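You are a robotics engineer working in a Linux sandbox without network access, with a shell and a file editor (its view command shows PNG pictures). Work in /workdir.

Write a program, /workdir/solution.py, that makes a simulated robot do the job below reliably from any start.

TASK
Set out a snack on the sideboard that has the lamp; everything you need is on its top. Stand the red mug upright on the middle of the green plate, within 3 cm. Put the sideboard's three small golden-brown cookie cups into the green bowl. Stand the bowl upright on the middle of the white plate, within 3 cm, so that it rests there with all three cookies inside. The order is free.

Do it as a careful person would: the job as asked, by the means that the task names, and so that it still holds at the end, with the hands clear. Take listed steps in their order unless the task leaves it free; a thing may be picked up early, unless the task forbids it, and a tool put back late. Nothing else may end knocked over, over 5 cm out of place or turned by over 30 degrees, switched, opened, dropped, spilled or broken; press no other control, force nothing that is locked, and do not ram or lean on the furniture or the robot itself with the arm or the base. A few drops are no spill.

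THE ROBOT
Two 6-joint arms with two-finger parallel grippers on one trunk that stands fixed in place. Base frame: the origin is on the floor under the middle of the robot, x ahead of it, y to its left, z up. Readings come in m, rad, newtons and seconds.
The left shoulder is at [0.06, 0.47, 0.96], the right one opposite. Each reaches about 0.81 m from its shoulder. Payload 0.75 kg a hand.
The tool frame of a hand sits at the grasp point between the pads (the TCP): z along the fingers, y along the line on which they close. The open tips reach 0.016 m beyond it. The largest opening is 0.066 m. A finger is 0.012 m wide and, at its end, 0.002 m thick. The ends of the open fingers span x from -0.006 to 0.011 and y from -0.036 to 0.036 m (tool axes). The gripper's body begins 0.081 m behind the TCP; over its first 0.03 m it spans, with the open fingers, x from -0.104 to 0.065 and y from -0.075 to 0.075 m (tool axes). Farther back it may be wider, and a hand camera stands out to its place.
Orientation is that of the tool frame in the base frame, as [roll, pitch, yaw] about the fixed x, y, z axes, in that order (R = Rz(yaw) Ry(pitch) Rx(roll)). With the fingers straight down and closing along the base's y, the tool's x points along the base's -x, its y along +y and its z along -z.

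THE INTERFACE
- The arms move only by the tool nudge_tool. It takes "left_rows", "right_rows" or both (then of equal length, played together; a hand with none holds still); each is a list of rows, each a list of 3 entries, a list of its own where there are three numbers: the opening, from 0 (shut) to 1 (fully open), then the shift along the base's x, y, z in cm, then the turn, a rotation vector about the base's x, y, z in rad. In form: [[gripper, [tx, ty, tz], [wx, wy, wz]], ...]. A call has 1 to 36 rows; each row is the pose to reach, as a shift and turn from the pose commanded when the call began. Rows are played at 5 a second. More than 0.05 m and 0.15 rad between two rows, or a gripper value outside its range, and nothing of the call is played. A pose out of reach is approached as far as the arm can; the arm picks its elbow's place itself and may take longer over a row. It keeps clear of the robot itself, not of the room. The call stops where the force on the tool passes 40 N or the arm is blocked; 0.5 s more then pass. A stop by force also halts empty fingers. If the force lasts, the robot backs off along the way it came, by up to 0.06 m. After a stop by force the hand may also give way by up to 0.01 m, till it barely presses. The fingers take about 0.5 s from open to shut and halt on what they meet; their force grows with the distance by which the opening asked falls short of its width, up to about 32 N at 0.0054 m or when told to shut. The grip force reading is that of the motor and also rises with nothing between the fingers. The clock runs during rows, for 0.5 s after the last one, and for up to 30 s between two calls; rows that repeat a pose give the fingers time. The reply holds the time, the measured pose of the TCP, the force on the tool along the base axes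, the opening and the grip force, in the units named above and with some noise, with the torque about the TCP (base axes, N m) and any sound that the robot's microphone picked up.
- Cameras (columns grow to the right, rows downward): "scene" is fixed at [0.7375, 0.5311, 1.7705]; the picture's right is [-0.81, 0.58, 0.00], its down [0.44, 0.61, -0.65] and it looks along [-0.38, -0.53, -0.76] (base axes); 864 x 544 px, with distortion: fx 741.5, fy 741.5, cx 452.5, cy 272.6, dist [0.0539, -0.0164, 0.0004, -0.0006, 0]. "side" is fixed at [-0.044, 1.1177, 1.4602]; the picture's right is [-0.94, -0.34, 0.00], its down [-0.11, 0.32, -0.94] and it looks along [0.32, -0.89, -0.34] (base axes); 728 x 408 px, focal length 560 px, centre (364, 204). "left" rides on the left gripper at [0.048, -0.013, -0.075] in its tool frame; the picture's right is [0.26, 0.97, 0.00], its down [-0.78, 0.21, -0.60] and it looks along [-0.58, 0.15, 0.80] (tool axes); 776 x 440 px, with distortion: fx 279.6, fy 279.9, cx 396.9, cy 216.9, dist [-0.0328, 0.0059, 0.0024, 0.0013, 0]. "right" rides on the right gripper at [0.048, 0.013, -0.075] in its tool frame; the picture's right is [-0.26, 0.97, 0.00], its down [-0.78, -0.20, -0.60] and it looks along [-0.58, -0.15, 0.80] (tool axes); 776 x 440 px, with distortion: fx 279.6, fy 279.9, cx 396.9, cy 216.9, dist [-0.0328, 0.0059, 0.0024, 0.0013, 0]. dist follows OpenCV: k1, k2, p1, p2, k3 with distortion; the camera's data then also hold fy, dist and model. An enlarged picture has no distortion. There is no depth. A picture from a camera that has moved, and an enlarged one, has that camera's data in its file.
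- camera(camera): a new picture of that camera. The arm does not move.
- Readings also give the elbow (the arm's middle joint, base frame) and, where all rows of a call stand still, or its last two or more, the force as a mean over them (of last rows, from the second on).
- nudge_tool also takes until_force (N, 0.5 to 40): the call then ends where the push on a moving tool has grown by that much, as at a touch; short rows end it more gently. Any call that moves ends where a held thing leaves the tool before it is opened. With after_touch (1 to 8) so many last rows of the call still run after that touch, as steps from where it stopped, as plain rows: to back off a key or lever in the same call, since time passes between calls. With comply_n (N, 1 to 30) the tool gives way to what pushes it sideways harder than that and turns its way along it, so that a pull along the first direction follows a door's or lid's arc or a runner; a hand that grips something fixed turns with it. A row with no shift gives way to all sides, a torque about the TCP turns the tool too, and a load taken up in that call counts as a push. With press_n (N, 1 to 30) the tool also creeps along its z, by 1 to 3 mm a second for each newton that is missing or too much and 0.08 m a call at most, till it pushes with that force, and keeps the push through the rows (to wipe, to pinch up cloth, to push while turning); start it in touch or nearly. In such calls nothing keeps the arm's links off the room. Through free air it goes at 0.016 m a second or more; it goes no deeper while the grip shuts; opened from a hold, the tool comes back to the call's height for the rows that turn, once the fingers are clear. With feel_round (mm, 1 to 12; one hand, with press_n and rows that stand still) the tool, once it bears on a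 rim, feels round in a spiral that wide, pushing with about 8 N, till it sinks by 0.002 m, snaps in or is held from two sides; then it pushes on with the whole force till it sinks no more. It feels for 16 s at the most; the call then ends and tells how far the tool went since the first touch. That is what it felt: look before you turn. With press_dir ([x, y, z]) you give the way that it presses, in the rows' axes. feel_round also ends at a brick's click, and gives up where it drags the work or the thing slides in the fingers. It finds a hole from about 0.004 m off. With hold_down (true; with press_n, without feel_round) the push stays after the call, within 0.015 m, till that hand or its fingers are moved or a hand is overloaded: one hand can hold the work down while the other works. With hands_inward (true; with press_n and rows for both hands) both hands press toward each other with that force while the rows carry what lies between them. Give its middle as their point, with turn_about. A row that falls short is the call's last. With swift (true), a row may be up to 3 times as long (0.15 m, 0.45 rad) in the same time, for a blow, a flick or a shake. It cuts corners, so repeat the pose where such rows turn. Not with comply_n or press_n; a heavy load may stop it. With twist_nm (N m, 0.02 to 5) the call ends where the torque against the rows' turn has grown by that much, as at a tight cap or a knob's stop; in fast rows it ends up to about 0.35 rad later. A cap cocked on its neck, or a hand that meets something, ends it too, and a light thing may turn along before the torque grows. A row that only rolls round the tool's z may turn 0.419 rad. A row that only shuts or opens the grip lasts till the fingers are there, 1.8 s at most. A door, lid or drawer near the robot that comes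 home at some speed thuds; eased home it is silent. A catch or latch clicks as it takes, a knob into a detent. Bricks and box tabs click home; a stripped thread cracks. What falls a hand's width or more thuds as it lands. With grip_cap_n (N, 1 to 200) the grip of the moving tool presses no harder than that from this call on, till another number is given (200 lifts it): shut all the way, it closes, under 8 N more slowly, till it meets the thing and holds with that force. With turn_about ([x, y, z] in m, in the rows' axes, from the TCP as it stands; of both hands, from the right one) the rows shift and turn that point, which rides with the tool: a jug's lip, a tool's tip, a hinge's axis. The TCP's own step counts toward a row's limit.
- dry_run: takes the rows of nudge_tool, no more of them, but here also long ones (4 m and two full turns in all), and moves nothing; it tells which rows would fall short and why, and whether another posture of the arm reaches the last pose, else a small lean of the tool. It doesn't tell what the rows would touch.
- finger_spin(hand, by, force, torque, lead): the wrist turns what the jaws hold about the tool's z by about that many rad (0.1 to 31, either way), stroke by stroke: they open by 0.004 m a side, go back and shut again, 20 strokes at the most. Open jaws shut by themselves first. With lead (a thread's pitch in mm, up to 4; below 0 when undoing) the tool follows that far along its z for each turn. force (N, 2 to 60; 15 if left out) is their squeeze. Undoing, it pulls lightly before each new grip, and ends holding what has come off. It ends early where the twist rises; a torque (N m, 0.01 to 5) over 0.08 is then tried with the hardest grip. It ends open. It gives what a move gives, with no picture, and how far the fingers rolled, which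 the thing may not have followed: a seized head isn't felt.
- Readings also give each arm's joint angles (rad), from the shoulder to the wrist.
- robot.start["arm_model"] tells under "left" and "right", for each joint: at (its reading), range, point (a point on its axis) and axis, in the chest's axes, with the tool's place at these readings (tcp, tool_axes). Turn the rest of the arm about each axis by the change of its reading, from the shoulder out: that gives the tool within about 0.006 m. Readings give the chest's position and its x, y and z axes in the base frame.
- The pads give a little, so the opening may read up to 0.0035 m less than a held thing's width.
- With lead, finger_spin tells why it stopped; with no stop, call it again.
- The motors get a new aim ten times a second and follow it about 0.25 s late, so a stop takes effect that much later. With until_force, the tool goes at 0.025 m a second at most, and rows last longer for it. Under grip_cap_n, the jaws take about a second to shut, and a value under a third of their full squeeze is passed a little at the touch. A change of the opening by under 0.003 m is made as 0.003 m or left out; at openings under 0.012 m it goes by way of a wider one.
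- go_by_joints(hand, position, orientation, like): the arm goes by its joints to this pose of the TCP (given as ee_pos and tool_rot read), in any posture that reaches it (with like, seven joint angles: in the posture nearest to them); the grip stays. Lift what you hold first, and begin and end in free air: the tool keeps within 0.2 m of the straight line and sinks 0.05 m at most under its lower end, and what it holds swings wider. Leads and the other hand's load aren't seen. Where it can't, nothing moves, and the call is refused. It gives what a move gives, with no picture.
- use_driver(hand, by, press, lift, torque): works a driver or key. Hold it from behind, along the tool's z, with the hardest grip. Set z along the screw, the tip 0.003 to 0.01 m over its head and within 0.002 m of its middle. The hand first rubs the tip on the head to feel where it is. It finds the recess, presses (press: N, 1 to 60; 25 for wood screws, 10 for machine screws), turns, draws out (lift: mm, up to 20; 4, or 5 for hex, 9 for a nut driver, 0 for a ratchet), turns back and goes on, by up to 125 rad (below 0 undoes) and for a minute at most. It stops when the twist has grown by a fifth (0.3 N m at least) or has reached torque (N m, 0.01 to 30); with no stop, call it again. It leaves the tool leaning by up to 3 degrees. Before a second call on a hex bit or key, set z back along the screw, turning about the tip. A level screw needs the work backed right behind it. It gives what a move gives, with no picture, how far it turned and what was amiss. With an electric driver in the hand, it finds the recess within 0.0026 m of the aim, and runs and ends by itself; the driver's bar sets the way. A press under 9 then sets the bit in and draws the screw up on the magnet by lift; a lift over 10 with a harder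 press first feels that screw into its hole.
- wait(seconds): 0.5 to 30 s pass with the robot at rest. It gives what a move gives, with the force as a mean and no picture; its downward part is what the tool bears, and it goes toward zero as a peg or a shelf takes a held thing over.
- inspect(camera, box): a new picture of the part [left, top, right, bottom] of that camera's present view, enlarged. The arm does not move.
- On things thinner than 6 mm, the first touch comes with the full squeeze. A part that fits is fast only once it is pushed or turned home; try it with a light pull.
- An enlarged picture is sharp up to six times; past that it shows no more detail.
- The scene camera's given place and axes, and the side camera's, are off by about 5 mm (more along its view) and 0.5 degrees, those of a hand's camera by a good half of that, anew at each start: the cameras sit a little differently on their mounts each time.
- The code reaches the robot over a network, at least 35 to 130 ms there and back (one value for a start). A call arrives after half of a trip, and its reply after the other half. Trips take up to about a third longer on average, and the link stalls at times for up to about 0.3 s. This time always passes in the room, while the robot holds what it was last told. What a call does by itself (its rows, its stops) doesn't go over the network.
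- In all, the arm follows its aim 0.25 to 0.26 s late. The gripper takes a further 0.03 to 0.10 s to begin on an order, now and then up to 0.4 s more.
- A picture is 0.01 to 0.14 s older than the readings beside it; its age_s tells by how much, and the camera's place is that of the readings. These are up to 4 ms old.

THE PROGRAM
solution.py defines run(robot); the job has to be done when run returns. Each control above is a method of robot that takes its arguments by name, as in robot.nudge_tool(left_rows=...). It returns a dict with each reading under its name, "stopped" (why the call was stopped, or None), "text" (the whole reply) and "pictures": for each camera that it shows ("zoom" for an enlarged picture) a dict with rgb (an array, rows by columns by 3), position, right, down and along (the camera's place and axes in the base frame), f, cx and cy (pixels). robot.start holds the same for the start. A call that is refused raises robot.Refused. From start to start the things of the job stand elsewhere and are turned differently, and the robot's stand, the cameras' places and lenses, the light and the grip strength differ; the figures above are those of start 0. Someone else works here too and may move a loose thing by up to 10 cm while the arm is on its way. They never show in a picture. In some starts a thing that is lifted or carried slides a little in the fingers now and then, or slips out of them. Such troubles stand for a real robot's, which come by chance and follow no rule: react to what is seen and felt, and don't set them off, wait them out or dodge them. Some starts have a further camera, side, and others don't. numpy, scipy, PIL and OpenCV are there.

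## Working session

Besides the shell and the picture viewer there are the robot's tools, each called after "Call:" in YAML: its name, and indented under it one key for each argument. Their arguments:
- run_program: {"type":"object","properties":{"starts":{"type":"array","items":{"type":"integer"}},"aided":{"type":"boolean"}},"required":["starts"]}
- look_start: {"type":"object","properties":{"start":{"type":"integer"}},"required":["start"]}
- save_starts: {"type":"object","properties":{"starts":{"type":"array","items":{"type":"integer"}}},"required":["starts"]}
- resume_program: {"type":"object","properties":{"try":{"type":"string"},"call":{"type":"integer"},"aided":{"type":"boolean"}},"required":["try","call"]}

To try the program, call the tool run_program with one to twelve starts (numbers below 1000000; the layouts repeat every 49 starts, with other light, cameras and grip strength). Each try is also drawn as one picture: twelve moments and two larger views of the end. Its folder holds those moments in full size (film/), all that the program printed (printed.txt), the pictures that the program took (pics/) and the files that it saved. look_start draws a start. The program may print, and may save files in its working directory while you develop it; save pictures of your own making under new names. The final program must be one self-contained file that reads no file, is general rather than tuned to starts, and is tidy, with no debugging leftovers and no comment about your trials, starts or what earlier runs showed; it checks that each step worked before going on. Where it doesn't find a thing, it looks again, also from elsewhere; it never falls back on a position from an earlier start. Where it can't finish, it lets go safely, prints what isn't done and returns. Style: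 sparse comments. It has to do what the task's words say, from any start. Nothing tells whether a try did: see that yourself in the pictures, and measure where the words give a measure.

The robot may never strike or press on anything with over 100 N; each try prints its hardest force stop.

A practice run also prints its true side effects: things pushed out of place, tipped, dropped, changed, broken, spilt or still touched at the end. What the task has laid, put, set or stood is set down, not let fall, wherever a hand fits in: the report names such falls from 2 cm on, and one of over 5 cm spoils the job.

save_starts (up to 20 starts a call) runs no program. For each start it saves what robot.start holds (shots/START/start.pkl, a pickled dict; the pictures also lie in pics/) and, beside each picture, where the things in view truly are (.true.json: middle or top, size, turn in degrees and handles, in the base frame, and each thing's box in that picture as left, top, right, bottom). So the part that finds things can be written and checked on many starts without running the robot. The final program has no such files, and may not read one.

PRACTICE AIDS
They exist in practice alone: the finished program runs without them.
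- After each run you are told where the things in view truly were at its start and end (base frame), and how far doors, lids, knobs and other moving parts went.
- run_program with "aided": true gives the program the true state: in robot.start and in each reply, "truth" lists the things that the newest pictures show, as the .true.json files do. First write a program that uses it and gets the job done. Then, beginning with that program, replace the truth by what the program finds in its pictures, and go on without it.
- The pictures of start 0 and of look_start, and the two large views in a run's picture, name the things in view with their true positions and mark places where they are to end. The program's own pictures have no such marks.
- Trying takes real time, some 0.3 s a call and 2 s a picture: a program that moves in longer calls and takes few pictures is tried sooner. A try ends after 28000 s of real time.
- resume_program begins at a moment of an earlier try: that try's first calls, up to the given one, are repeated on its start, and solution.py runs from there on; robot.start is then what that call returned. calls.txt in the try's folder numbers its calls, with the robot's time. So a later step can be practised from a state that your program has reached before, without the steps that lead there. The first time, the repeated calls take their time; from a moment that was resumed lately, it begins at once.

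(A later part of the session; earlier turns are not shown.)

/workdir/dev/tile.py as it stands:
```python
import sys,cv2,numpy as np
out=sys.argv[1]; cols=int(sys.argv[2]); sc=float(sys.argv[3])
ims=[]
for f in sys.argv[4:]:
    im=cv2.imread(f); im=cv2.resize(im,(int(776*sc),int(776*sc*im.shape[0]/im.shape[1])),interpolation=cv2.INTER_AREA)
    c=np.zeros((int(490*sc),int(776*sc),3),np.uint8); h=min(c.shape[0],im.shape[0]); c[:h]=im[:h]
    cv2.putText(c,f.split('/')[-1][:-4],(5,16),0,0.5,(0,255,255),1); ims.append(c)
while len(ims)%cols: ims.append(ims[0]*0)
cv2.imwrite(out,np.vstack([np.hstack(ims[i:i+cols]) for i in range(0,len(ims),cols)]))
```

View /workdir/dev/t.png

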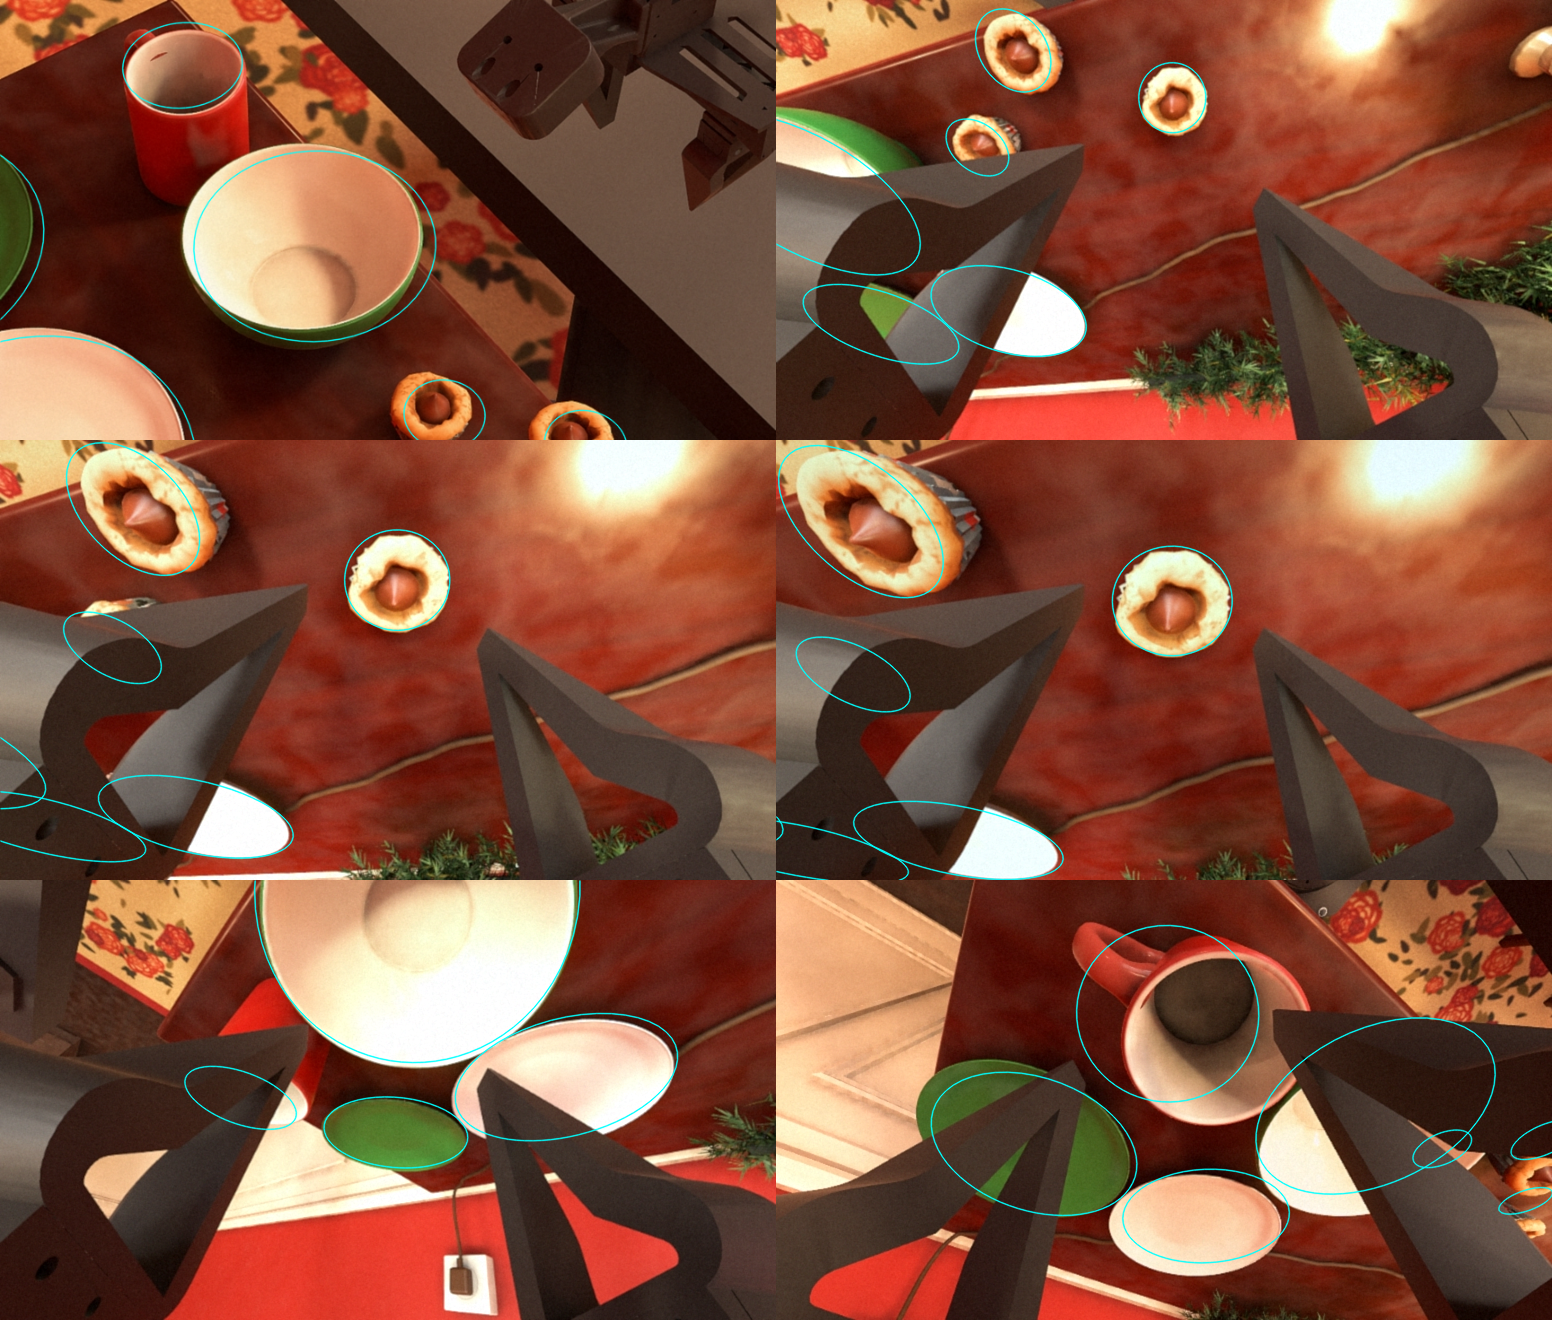

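```bash
cd /workdir; df -h . | tail -1; free -g | head -2; pip list 2>/dev/null | head -30; python3 - <<'E'
import pickle,numpy as np
for i in (0,3,14):
    s=pickle.load(open(f'shots/{i}/start.pkl','rb'))
    for h in ('left','right'):
        m=s['arm_model'][h]; p=np.array(m['point'])
        print(i,h,np.linalg.norm(p[3]-p[1]),np.linalg.norm(p[5]-p[3]),np.linalg.norm(np.array(m['tcp'])-p[5]),m['at'], np.linalg.norm(p[5]-p[1]))
E
```

```text
/dev/vda        252G  1.7G   80G   3% /
               total        used        free      shared  buff/cache   available
Mem:               3           0           3           0           0           3
0 left 0.3058887052507823 0.2999764324076143 0.19971364500203784 [0.86551, 0.12479, 0.0, 1.09362, 0.00175, 1.93522, 0.86411] 0.5458317323131735
0 right 0.30585064982765686 0.29998844977765393 0.19971572296642046 [1.06099, 0.53878, 0.0, 0.44314, 0.00035, 2.17224, 1.05941] 0.6012379645365052
3 left 0.30579380307651755 0.300086470871314 0.1997136450020378 [0.86568, 0.12497, 0.0, 1.09135, 0.00087, 1.93697, 0.86464] 0.5461672454477657
3 right 0.3058255385019374 0.29991068670522564 0.19970733586926645 [-0.0014, -0.33458, 0.0, 1.58336, 0.0014, 1.90189, 0.00209] 0.46578344753758694
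14 left 0.30590112781746986 0.29998094939512404 0.19980763248684968 [0.46688, -0.23213, 0.0, 1.34216, 0.00122, 2.04081, 0.46426] 0.5090823214373094
14 right 0.30588097358286276 0.3000686254842382 0.19980603094000945 [0.00035, -0.33563, 0.0, 1.58389, 0.00209, 1.90084, -0.00279] 0.4657982503187405
```

```bash
cd /workdir; cat > solution.py <<'E'
import numpy as np, pickle, time
from scipy.spatial.transform import Rotation as Rot
LOG=[]
SH={'left':np.array([0.06,0.47,0.96]),'right':np.array([0.06,-0.47,0.96])}
def pose(r,h): return np.array(r[h+'_ee_pos']), Rot.from_euler('xyz',r[h+'_tool_rot'])
def run(robot):
  try: run2(robot)
  finally: pickle.dump(LOG,open('log.pkl','wb'))
def run2(robot):
    r=robot.start; G={'left':1.0,'right':1.0}; TR={}
    def rec(tag,x):
        LOG.append((tag,x)); return x
    def cam(c,tag=''):
        x=rec('cam '+tag,robot.camera(camera=c)); x['last']=r; return x
    def zoom(c,P,rad,tag=''):
        p=robot.start['pictures'][c]; q=(np.array(P)-p['position'])@np.array([p['right'],p['down'],p['along']]).T
        u=p['f']*q[:2]/q[2]+[p['cx'],p['cy']]; w=p['f']*rad/q[2]
        H,W=p['rgb'].shape[:2]
        return rec('zoom '+tag,robot.inspect(camera=c,box=[int(max(0,u[0]-w*1.5)),int(max(0,u[1]-w)),int(min(W,u[0]+w*1.5)),int(min(H,u[1]+w))]))
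    def move(h,p,R,g=None,step=0.025,tag='',**kw):
        nonlocal r
        if g is not None: G[h]=g
        p0,R0=pose(r,h)
        d=np.array(p)-p0; w=(R*R0.inv()).as_rotvec()
        n=int(max(2,np.ceil(np.linalg.norm(d)/step),np.ceil(np.linalg.norm(w)/0.09)))
        rows=[[G[h],list(d*100*(i+1)/n),list(w*(i+1)/n)] for i in range(n)]
        r=rec('move',robot.nudge_tool(**{h+'_rows':rows},**kw))
        p1,R1=pose(r,h)
        print(f"{r['time_s']:.1f}",tag,'err',np.round((p1-p)*1000,1),np.round(np.degrees((R1*R.inv()).as_rotvec()),1),'F',r[h+'_contact_force'],'gap',r[h+'_finger_gap'],r[h+'_gripper_force'],r['stopped'] or '')
    def grip(h,g,n=3,**kw):
        nonlocal r
        G[h]=g
        r=rec('grip',robot.nudge_tool(**{h+'_rows':[[g,[0,0,0],[0,0,0]]]*n},**kw))
        print(f"{r['time_s']:.1f}",'grip',g,'gap',r[h+'_finger_gap'],r[h+'_gripper_force'],r['stopped'] or '')
    def azi(h,p): return np.arctan2(p[1]-SH[h][1],p[0]-SH[h][0])
    def ori(h,p,tilt=0,roll=0):
        return Rot.from_euler('z',azi(h,p))*Rot.from_euler('y',-tilt)*Rot.from_euler('z',roll)*Rot.from_euler('y',np.pi)
    def show(names):
        for t in cam('scene')['truth']:
            if t['name'] in names: print('   TRUE',t['name'],t['centre'],t['tilt'],t['foot_top_z'])
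    T=r['truth']
    ck=sorted([np.array(t['centre']) for t in T if t['name']=='cookie cup'],key=lambda c:-c[1])
    mug=np.array([t['centre'] for t in T if t['name']=='mug'][0])+[0,0.019,0]
    bowl=np.array([t['centre'] for t in T if t['name']=='cereal bowl'][0])
    gp,wp=sorted([np.array(t['centre']) for t in T if t['name']=='side plate'],key=lambda c:c[1])
    Z=np.array([0,0,1.])
    move('right',[0.3,-0.47,1.15],ori('right',[0.3,-0.47]))
    zoom('side',bowl,0.07,'bowl'); zoom('side',ck[0],0.04,'cookie')
    h='left'
    a0=azi(h,bowl)
    for c,da,cap in zip(ck,(0,2.09,-2.09),(4,4,4)):
        roll={0:0,2.09:-1.05,-2.09:1.05}[da]
        spot=bowl+0.03*np.array([np.cos(a0+da),np.sin(a0+da),0])
        c=c.copy(); c[2]=0.931
        R=ori(h,c,0.1,0)
        move(h,c+0.09*Z,R,1.0,tag='hover'); cam(h,'hover')
        move(h,c+0.04*Z,R,tag='near');move(h,c+0.035*Z,R,tag='near'); cam(h,'near')
        move(h,c,R,step=0.012,tag='down'); cam(h,'down')
        grip(h,0,5,grip_cap_n=cap); cam(h,'shut')
        if da==0: zoom('side',c+0.04*Z,0.1,'held');zoom('scene',c+0.04*Z,0.1,'held')
        move(h,c+0.09*Z,R,step=0.02,tag='lift'); cam(h,'lift'); show(['cookie cup'])
        R=ori(h,spot,0.3,roll)
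        spot[2]=1.02
        move(h,spot,R,tag='over');move(h,spot,R,tag='over'); cam(h,'over')
        spot[2]=0.975; move(h,spot,R,step=0.015,tag='in')
        spot[2]=0.952; move(h,spot,R,step=0.01,tag='in'); cam(h,'in'); show(['cookie cup'])
        grip(h,0.88,3); cam(h,'open')
        spot[2]=1.03; move(h,spot,R,tag='out'); cam(h,'out'); show(['cookie cup','cereal bowl'])
    # bowl
    t=0.40
    u=np.array([np.cos(a0),np.sin(a0),0])
    g=bowl-0.0685*u; g[2]=0.955
    R=ori(h,bowl,t,np.pi/2); zt=R.as_matrix()[:,2]
    move(h,g-0.08*zt,R,0.5,tag='bowl hover',grip_cap_n=200);move(h,g-0.07*zt,R); cam(h,'bowl hover')
    move(h,g-0.04*zt,R); cam(h,'bowl near')
    move(h,g,R,step=0.01); cam(h,'bowl down')
    grip(h,0,4); cam(h,'bowl shut'); show(['cereal bowl'])
    move(h,g+0.05*Z,R,step=0.01); cam(h,'bowl lift'); show(['cereal bowl']);zoom('side',g+0.04*Z,0.12,'held')
    a1=azi(h,wp); u=np.array([np.cos(a1),np.sin(a1),0]); g2=wp-0.0685*u; g2[2]=0.955+0.01
    R=ori(h,wp,t,np.pi/2); zt=R.as_matrix()[:,2]
    move(h,g2+0.04*Z,R,step=0.015); move(h,g2+0.025*Z,R); cam(h,'bowl over'); show(['cereal bowl'])
    move(h,g2,R,step=0.005); show(['cereal bowl'])
    grip(h,0.45,3); show(['cereal bowl'])
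    move(h,g2-0.08*zt,R); cam(h,'bowl out'); show(['cereal bowl','cookie cup'])
    move(h,[0.32,0.25,1.12],ori(h,[0.32,0.25]))
    for o in (1,0.75,0.5,0.25,0):
        grip(h,o); cam(h,f'open {o}')
    h='right'; t=0.5
    a0=azi(h,mug); v=np.array([-np.sin(a0),np.cos(a0),0]); g=mug+0.037*v; g[2]=0.98
    R=ori(h,g,t); zt=R.as_matrix()[:,2]
    move(h,g-0.08*zt,R,0.55,tag='mug hover'); move(h,g-0.07*zt,R); cam(h,'mug hover')
    move(h,g-0.04*zt,R); cam(h,'mug near')
    move(h,g,R,step=0.01); cam(h,'mug down')
    grip(h,0,4); cam(h,'mug shut'); show(['mug'])
    move(h,g+0.05*Z,R,step=0.01); cam(h,'mug lift'); show(['mug']);zoom('scene',g,0.12,'held')
    a1=azi(h,gp); v=np.array([-np.sin(a1),np.cos(a1),0]); g2=gp+0.037*v; g2[2]=0.989
    R=ori(h,g2,t); zt=R.as_matrix()[:,2]
    move(h,g2+0.04*Z,R,step=0.015); move(h,g2+0.025*Z,R); cam(h,'mug over'); show(['mug'])
    move(h,g2,R,step=0.005); show(['mug'])
    grip(h,0.45,3); show(['mug'])
    move(h,g2-0.08*zt,R); cam(h,'mug out'); show(['mug'])
    move('right',[0.3,-0.40,1.15],ori('right',[0.3,-0.40]))
    for o in (1,0.75,0.5,0.25,0):
        grip(h,o); cam(h,f'open {o}')
    zoom('scene',(gp+wp)/2,0.15,'end')
E
```

```text
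(no output)
```

Call:
run_program:
  starts: [0]
  aided: true

```text
start 0: the program ran to its end; ended at 132 s after 150 calls; force stops 1, the hardest at 40 N; side effects: none; picture: runs/005_start0/film.png
truly, at the start (base frame, m): mug middle [0.392, -0.149, 0.947], turned -90.0 degrees; side plate middle [0.6, -0.185, 0.91], turned -90.0 degrees; cookie cup middle [0.39, 0.133, 0.92], turned -96.0 degrees; cereal bowl middle [0.394, 0.005, 0.934], turned -174.0 degrees; cookie cup middle [0.337, 0.199, 0.921], turned 177.0 degrees; cookie cup middle [0.391, 0.293, 0.92], turned 118.0 degrees; side plate middle [0.61, 0.02, 0.911], turned -90.0 degrees; lamp knob middle [0.399, 0.514, 0.985], turned to 90.0 degrees (shut 0.0, open 90.0); table lamp cord middle [0.647, 0.128, 0.913]; table lamp middle [0.399, 0.602, 1.075], turned -90.0 degrees
truly, at the end (base frame, m): mug middle [0.598, -0.206, 0.954], turned -108.0 degrees; side plate middle [0.6, -0.185, 0.91], turned -90.0 degrees; cookie cup middle [0.582, 0.009, 0.944], turned -55.0 degrees; cereal bowl middle [0.609, 0.023, 0.941], turned -160.0 degrees; cookie cup middle [0.603, 0.045, 0.937], turned 122.0 degrees; cookie cup middle [0.626, 0.015, 0.937], turned 47.0 degrees; side plate middle [0.61, 0.02, 0.911], turned -90.0 degrees; lamp knob middle [0.399, 0.514, 0.985], turned to 90.0 degrees (shut 0.0, open 90.0); table lamp middle [0.399, 0.602, 1.075], turned -90.0 degrees; table lamp cord middle [0.647, 0.128, 0.913]
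truly, parts that move: lamp knob turns from 0 (shut) to 90 (open) degrees: 90 at the start, 90 to 90 on the way, 90 at the end; wide sideboard drawer slides from 0 (shut) to 340 (open) mm: 0 at the start, 0 to 0 on the way, 0 at the end; right sideboard drawer slides from 0 (shut) to 340 (open) mm: 0 at the start, 0 to 0 on the way, 0 at the end
 err [-7.2 -3.2 11.6] [-0.8 -1.2 -0.5] F [-11.4, 9.4, -5.3] gap 0.0099 32.8 
82.3  err [ -0.6  -1.3 -14.7] [ 1.   0.8 -0. ] F [-3.3, 3.2, -7.4] gap 0.0099 32.3 
   TRUE cereal bowl [0.611, 0.02, 0.96] 1 [0.925, 0.995]
83.8  err [-0.8  1.5 -7.5] [1.3 1.4 0.3] F [-28.1, 23.8, -10.7] gap 0.0099 32.3 stopped in row 3 (left hand): the force on the tool passed its limit at 40 N (the readings are from after the stop); the commanded pose is now the measured one
   TRUE cereal bowl [0.611, 0.022, 0.942] 1 [0.906, 0.977]
85.2 grip 0.45 gap 0.0299 0.1 
   TRUE cereal bowl [0.609, 0.023, 0.941] 1 [0.906, 0.976]
86.8  err [  3.9  -3.6 -15.5] [ 0.6  0.6 -0. ] F [26.5, -21.6, 7.6] gap 0.0299 0.0 
   TRUE cookie cup [0.582, 0.009, 0.944] 79 [0.907, 0.981]
   TRUE cereal bowl [0.609, 0.023, 0.941] 1 [0.906, 0.976]
   TRUE cookie cup [0.603, 0.045, 0.937] 80 [0.901, 0.974]
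   TRUE cookie cup [0.626, 0.015, 0.937] 70 [0.902, 0.972]
91.4  err [ 3.4 -2.1 19.4] [-1.2  2.8  0.5] F [13.1, -10.7, 9.1] gap 0.0299 0.0 
93.6 grip 1 gap 0.0658 0.1 
95.1 grip 0.75 gap 0.0499 0.0 
96.6 grip 0.5 gap 0.0328 0.0 
98.1 grip 0.25 gap 0.0168 0.1 
99.6 grip 0 gap 0.0 25.0 
103.4 mug hover err [-2.5 -5.3 -2. ] [-0.4  0.5 -0.6] F [-7.2, -11.2, -3.0] gap 0.036 0.1 
104.5  err [-0.7  0.4 -0.1] [-0.2 -0.2  0.2] F [-8.1, -9.7, -2.8] gap 0.036 0.0 
105.5  err [1.1 3.5 5.8] [ 0.6 -0.6  0.4] F [-0.9, 0.3, 6.3] gap 0.036 0.1 
107.3  err [-0.5  0.5 -1.5] [ 0.2  0.2 -0.2] F [-0.3, 1.6, 6.0] gap 0.036 0.1 
109.0 grip 0 gap 0.0075 31.7 
   TRUE mug [0.391, -0.148, 0.948] 1 [0.899, 0.997]
111.0  err [ -0.1   0.1 -25. ] [-2.   1.9 -0.3] F [0.3, 0.3, -12.3] gap 0.0072 31.6 
   TRUE mug [0.393, -0.151, 0.977] 4 [0.926, 1.029]
115.0  err [-0.   1.4 12.7] [ 0.4 -1.4  0.6] F [-23.9, -13.9, -11.6] gap 0.0072 32.6 
116.0  err [-0.5 -0.5  1.5] [ 0.1 -0.2  0. ] F [5.6, 3.8, 4.2] gap 0.0072 32.1 
   TRUE mug [0.594, -0.204, 0.987] 4 [0.935, 1.038]
118.0  err [ 1.1 -0.3  3.4] [ 0.1 -0.2 -0.5] F [2.7, 1.6, 3.0] gap 0.007 32.1 
   TRUE mug [0.595, -0.203, 0.964] 4 [0.912, 1.015]
119.5 grip 0.45 gap 0.0302 0.0 
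   TRUE mug [0.598, -0.206, 0.954] 0 [0.906, 1.001]
121.0  err [  6.    2.6 -16.6] [-0.8  1.  -0.2] F [20.8, 12.4, 3.9] gap 0.0302 0.0 
   TRUE mug [0.598, -0.206, 0.954] 0 [0.906, 1.001]
124.8  err [-0.2  0.1 21.1] [ 0.7 -1.6  0.6] F [11.2, 5.0, 8.5] gap 0.0302 0.1 
126.2 grip 1 gap 0.0661 0.0 
127.7 grip 0.75 gap 0.0499 0.1 
129.2 grip 0.5 gap 0.0331 0.1 
130.6 grip 0.25 gap 0.0171 0.1 
132.1 grip 0 gap 0.0 25.2
```

```bash
cd /workdir; head -c 9000 runs/005_start0/printed.txt; ls runs/005_start0/pics | grep png | grep -v scene | tr '\n' ' '
```

```text
3.9  err [ 3.1 -1.7  2.6] [0.9 0.5 0.1] F [12.7, 0.4, 7.3] gap 0.0661 0.0 
6.3 hover err [-1.  -0.2 -0.1] [-0.1  0.8  0.1] F [12.0, -6.9, 6.8] gap 0.0661 0.1 
7.4 near err [-0.8  1.7  9.1] [-0.7 -0.7  0.1] F [3.0, -1.4, 6.6] gap 0.0661 0.1 
8.4 near err [ 0.4  0.8 -2. ] [-0.1 -0.3 -0.4] F [2.8, -0.2, 6.4] gap 0.0661 0.0 
9.7 down err [1.4 0.2 0.8] [ 0.1 -0.   0.2] F [4.2, -0.9, 7.1] gap 0.0661 0.1 
12.8 grip 0 gap 0.0444 5.5 
14.7 lift err [ -2.6   0.1 -16.9] [ 0.9  2.1 -0.2] F [-1.0, 0.4, -8.9] gap 0.0444 5.9 
   TRUE cookie cup [0.39, 0.133, 0.92] 0 [0.9, 0.94]
   TRUE cookie cup [0.337, 0.199, 0.921] 0 [0.9, 0.942]
   TRUE cookie cup [0.388, 0.293, 0.995] 2 [0.974, 1.016]
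18.4 over err [ 3.9 -0.   8.1] [-1.  -0.6  0.4] F [2.6, -3.6, 4.8] gap 0.0444 6.1 
19.6 over err [ 0.2 -0.7 -1.1] [ 0. -0.  0.] F [1.3, -1.0, 1.4] gap 0.0444 6.1 
20.9 in err [ -1.    0.2 -19.2] [1.6 1.  0. ] F [20.2, -28.3, 4.7] gap 0.0444 5.9 
21.9 in err [-0.9 -0.3  0.6] [ 0.1 -0.  -0.2] F [20.2, -28.2, 3.9] gap 0.0444 5.7 
   TRUE cookie cup [0.39, 0.133, 0.92] 0 [0.9, 0.94]
   TRUE cookie cup [0.337, 0.199, 0.921] 0 [0.9, 0.942]
   TRUE cookie cup [0.412, -0.02, 0.944] 12 [0.918, 0.97]
23.4 grip 0.88 gap 0.0583 0.1 
24.9 out err [-0.4 -1.4 19.2] [-1.5 -1.2 -0.4] F [-7.1, 10.8, -3.8] gap 0.0583 0.0 
   TRUE cookie cup [0.39, 0.133, 0.92] 0 [0.9, 0.94]
   TRUE cereal bowl [0.394, 0.005, 0.934] 0 [0.9, 0.968]
   TRUE cookie cup [0.337, 0.199, 0.921] 0 [0.9, 0.942]
   TRUE cookie cup [0.391, -0.002, 0.928] 74 [0.891, 0.966]
27.8 hover err [ 1.5 -3.4 -0.4] [ 0.1  0.2 -0. ] F [11.0, -12.7, 2.8] gap 0.0661 0.1 
28.9 near err [-2.2  3.8  8.4] [-0.2 -0.3 -0. ] F [5.7, -6.7, 6.0] gap 0.0661 0.1 
29.9 near err [0.6 1.9 3. ] [-0.7 -0.8 -0. ] F [1.7, -3.0, 7.8] gap 0.0661 0.0 
31.4 down err [0.8 0.6 0.9] [-0.2 -0.1  0.4] F [2.9, -3.2, 7.6] gap 0.0661 0.1 
34.5 grip 0 gap 0.0438 6.0 
36.1 lift err [ -0.1   0.4 -16.3] [1.6 1.8 0. ] F [-1.2, 1.7, -10.7] gap 0.0438 5.2 
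   TRUE cookie cup [0.39, 0.133, 0.92] 0 [0.9, 0.94]
   TRUE cookie cup [0.337, 0.199, 0.997] 2 [0.975, 1.019]
   TRUE cookie cup [0.391, -0.002, 0.928] 74 [0.891, 0.966]
39.8 over err [0.5 1.8 7.8] [-1.3  1.6 -0.4] F [-15.1, 20.1, -7.3] gap 0.0438 5.7 
40.8 over err [ 0.4 -2.1  3.6] [-0.2 -0.1 -0.7] F [-4.8, 6.4, 0.2] gap 0.0438 5.3 
42.3 in err [-0.8 -0.9 -3.4] [ 0.1  0.3 -0.2] F [7.3, -9.6, 5.1] gap 0.0438 5.5 
43.2 in err [ 0.8 -0.2  4.4] [-0.2 -0.4  0.4] F [5.2, -5.9, 6.6] gap 0.0438 5.3 
   TRUE cookie cup [0.39, 0.133, 0.92] 0 [0.9, 0.94]
   TRUE cookie cup [0.409, 0.031, 0.949] 16 [0.92, 0.978]
   TRUE cookie cup [0.39, -0.006, 0.928] 74 [0.891, 0.966]
45.3 grip 0.88 gap 0.0577 0.0 
46.5 out err [ -1.5   0.1 -12.3] [0.6 0.7 0.1] F [-9.6, 12.5, -8.8] gap 0.0577 0.1 
   TRUE cookie cup [0.39, 0.133, 0.92] 0 [0.9, 0.94]
   TRUE cereal bowl [0.395, 0.007, 0.934] 0 [0.9, 0.968]
   TRUE cookie cup [0.405, 0.03, 0.937] 24 [0.906, 0.968]
   TRUE cookie cup [0.386, -0.01, 0.929] 74 [0.893, 0.965]
50.0 hover err [ 3.4 -5.  -0.9] [ 2.1 -0.5 -0.5] F [15.6, -16.8, 4.3] gap 0.0658 0.1 
51.1 near err [-1.   3.5 -0.6] [0.3 0.4 0.4] F [14.7, -16.0, 3.4] gap 0.0658 0.1 
52.1 near err [0.8 1.7 4.2] [-0.4 -0.3  0.4] F [10.1, -8.4, 3.2] gap 0.0658 0.0 
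53.6 down err [-1.5  0.  13. ] [-1.4 -1.3 -0.1] F [2.3, -2.9, 5.1] gap 0.0658 0.0 
56.7 grip 0 gap 0.0452 5.0 
58.2 lift err [ -1.1  -0.4 -13. ] [ 1.   1.1 -0.1] F [-7.9, 6.3, -7.8] gap 0.0455 5.4 
   TRUE cookie cup [0.389, 0.133, 0.987] 3 [0.966, 1.009]
   TRUE cookie cup [0.405, 0.03, 0.937] 24 [0.906, 0.968]
   TRUE cookie cup [0.386, -0.01, 0.929] 74 [0.893, 0.965]
61.0 over err [0.1 3.4 9. ] [ 1.4 -0.7  0.2] F [-11.8, 21.3, -8.5] gap 0.0455 5.1 
62.0 over err [ 1.3 -3.   3.4] [-0.3 -1.   0.3] F [3.9, -8.3, 7.7] gap 0.0452 5.4 
63.5 in err [-2.4 -1.3 -3.2] [-0.   0.4  0.3] F [5.4, -11.4, 7.2] gap 0.0452 4.6 
64.5 in err [-2.6 -2.   4.2] [-0.7 -0.2 -0.5] F [4.6, -11.7, 9.6] gap 0.0447 3.2 
   TRUE cookie cup [0.37, -0.001, 0.941] 74 [0.904, 0.979]
   TRUE cookie cup [0.397, 0.031, 0.932] 75 [0.895, 0.969]
   TRUE cookie cup [0.414, -0.002, 0.931] 67 [0.894, 0.967]
66.4 grip 0.88 gap 0.0577 0.1 
67.7 out err [ 3.   4.9 -9.6] [0.7 0.6 0.2] F [-11.2, 16.2, -8.4] gap 0.0577 0.0 
   TRUE cookie cup [0.364, 0.003, 0.938] 78 [0.901, 0.975]
   TRUE cereal bowl [0.394, 0.007, 0.934] 0 [0.9, 0.968]
   TRUE cookie cup [0.393, 0.031, 0.93] 81 [0.894, 0.967]
   TRUE cookie cup [0.409, -0.004, 0.93] 70 [0.894, 0.966]
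69.9 bowl hover err [ 2.5 -4.4 -3.1] [ 1.4  0.2 -0.1] F [10.6, -15.9, 4.2] gap 0.0328 0.1 
70.9  err [-0.4  0.6  0.7] [ 0.4 -0.2  0.3] F [10.6, -15.7, 4.0] gap 0.0328 0.1 
72.0  err [-2.5  2.5 15.7] [-2.  -0.9  0.4] F [2.0, -3.5, 7.7] gap 0.0328 0.0 
73.9  err [-1.2  2.3 -6.1] [ 0.7  0.5 -0.5] F [-7.3, 9.9, -0.1] gap 0.0328 0.1 
75.6 grip 0 gap 0.0099 32.2 
   TRUE cereal bowl [0.394, 0.008, 0.934] 0 [0.9, 0.968]
77.6  err [  1.6   0.5 -25.7] [ 2.3  1.6 -0.1] F [-2.4, 3.7, -13.0] gap 0.0099 32.4 
   TRUE cereal bowl [0.396, 0.006, 0.963] 2 [0.925, 1.0]
81.3  err [-7.2 -3.2 11.6] [-0.8 -1.2 -0.5] F [-11.4, 9.4, -5.3] gap 0.0099 32.8 
82.3  err [ -0.6  -1.3 -14.7] [ 1.   0.8 -0. ] F [-3.3, 3.2, -7.4] gap 0.0099 32.3 
   TRUE cereal bowl [0.611, 0.02, 0.96] 1 [0.925, 0.995]
83.8  err [-0.8  1.5 -7.5] [1.3 1.4 0.3] F [-28.1, 23.8, -10.7] gap 0.0099 32.3 stopped in row 3 (left hand): the force on the tool passed its limit at 40 N (the readings are from after the stop); the commanded pose is now the measured one
   TRUE cereal bowl [0.611, 0.022, 0.942] 1 [0.906, 0.977]
85.2 grip 0.45 gap 0.0299 0.1 
   TRUE cereal bowl [0.609, 0.023, 0.941] 1 [0.906, 0.976]
86.8  err [  3.9  -3.6 -15.5] [ 0.6  0.6 -0. ] F [26.5, -21.6, 7.6] gap 0.0299 0.0 
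   TRUE cookie cup [0.582, 0.009, 0.944] 79 [0.907, 0.981]
   TRUE cereal bowl [0.609, 0.023, 0.941] 1 [0.906, 0.976]
   TRUE cookie cup [0.603, 0.045, 0.937] 80 [0.901, 0.974]
   TRUE cookie cup [0.626, 0.015, 0.937] 70 [0.902, 0.972]
91.4  err [ 3.4 -2.1 19.4] [-1.2  2.8  0.5] F [13.1, -10.7, 9.1] gap 0.0299 0.0 
93.6 grip 1 gap 0.0658 0.1 
95.1 grip 0.75 gap 0.0499 0.0 
96.6 grip 0.5 gap 0.0328 0.0 
98.1 grip 0.25 gap 0.0168 0.1 
99.6 grip 0 gap 0.0 25.0 
103.4 mug hover err [-2.5 -5.3 -2. ] [-0.4  0.5 -0.6] F [-7.2, -11.2, -3.0] gap 0.036 0.1 
104.5  err [-0.7  0.4 -0.1] [-0.2 -0.2  0.2] F [-8.1, -9.7, -2.8] gap 0.036 0.0 
105.5  err [1.1 3.5 5.8] [ 0.6 -0.6  0.4] F [-0.9, 0.3, 6.3] gap 0.036 0.1 
107.3  err [-0.5  0.5 -1.5] [ 0.2  0.2 -0.2] F [-0.3, 1.6, 6.0] gap 0.036 0.1 
109.0 grip 0 gap 0.0075 31.7 
   TRUE mug [0.391, -0.148, 0.948] 1 [0.899, 0.997]
111.0  err [ -0.1   0.1 -25. ] [-2.   1.9 -0.3] F [0.3, 0.3, -12.3] gap 0.0072 31.6 
   TRUE mug [0.393, -0.151, 0.977] 4 [0.926, 1.029]
115.0  err [-0.   1.4 12.7] [ 0.4 -1.4  0.6] F [-23.9, -13.9, -11.6] gap 0.0072 32.6 
116.0  err [-0.5 -0.5  1.5] [ 0.1 -0.2  0. ] F [5.6, 3.8, 4.2] gap 0.0072 32.1 
   TRUE mug [0.594, -0.204, 0.987] 4 [0.935, 1.038]
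118.0  err [ 1.1 -0.3  3.4] [ 0.1 -0.2 -0.5] F [2.7, 1.6, 3.0] gap 0.007 32.1 
   TRUE mug [0.595, -0.203, 0.964] 4 [0.912, 1.015]
119.5 grip 0.45 gap 0.0302 0.0 
   TRUE mug [0.598, -0.206, 0.954] 0 [0.906, 1.001]
121.0  err [  6.    2.6 -16.6] [-0.8  1.  -0.2] F [20.8, 12.4, 3.9] gap 0.0302 0.0 
   TRUE mug [0.598, -0.206, 0.954] 0 [0.906, 1.001]
124.8  err [-0.2  0.1 21.1] [ 0.7 -1.6  0.6] F [11.2, 5.0, 8.5] gap 0.0302 0.1 
126.2 grip 1 gap 0.0661 0.0 
127.7 grip 0.75 gap 0.0499 0.1 
129.2 grip 0.5 gap 0.0331 0.1 
130.6 grip 0.25 gap 0.0171 0.1 
132.1 grip 0 gap 0.0 25.2 
000_left.png 000_right.png 000_side.png 002_zoom.png 003_zoom.png 006_left.png 009_left.png 011_left.png 014_left.png 015_zoom.png 016_zoom.png 018_left.png 022_left.png 026_left.png 029_left.png 031_left.png 034_left.png 037_left.png 040_left.png 042_left.png 044_left.png 048_left.png 052_left.png 055_left.png 057_left.png 060_left.png 064_left.png 066_left.png 068_left.png 071_left.png 075_left.png 079_left.png 082_left.png 084_left.png 088_left.png 090_left.png 093_left.png 095_left.png 098_left.png 100_zoom.png 103_left.png 110_left.png 115_left.png 117_left.png 119_left.png 121_left.png 124_left.png 127_right.png 130_right.png 132_right.png 134_right.png 137_right.png 139_zoom.png 142_right.png 149_right.png 153_right.png 156_right.png 158_right.png 160_right.png 162_right.png 163_zoom.png 
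```

View /workdir/runs/005_start0/film.png

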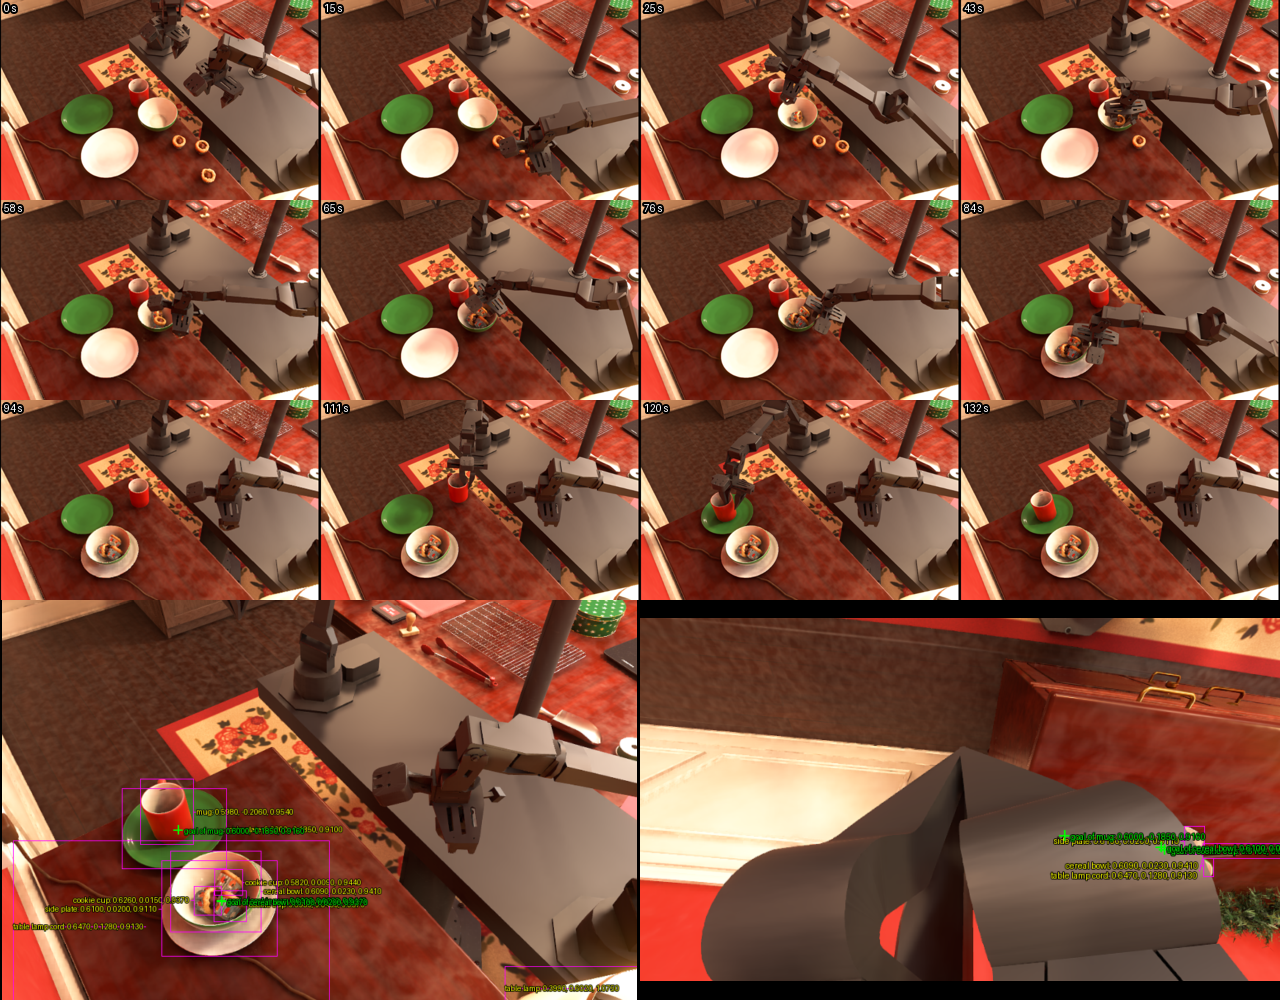

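```bash
cd /workdir; P=runs/005_start0/pics; python3 dev/tile.py dev/t.png 3 0.75 $P/002_zoom.png $P/003_zoom.png $P/015_zoom.png $P/011_left.png $P/014_left.png $P/022_left.png $P/026_left.png $P/031_left.png $P/048_left.png $P/057_left.png $P/075_left.png $P/084_left.png;  python3 dev/tile.py dev/t2.png 3 0.75 $P/088_left.png $P/090_left.png $P/093_left.png $P/098_left.png $P/100_zoom.png $P/103_left.png $P/110_left.png $P/127_right.png $P/132_right.png $P/137_right.png $P/139_zoom.png $P/163_zoom.png
```

```text
(no output)
```

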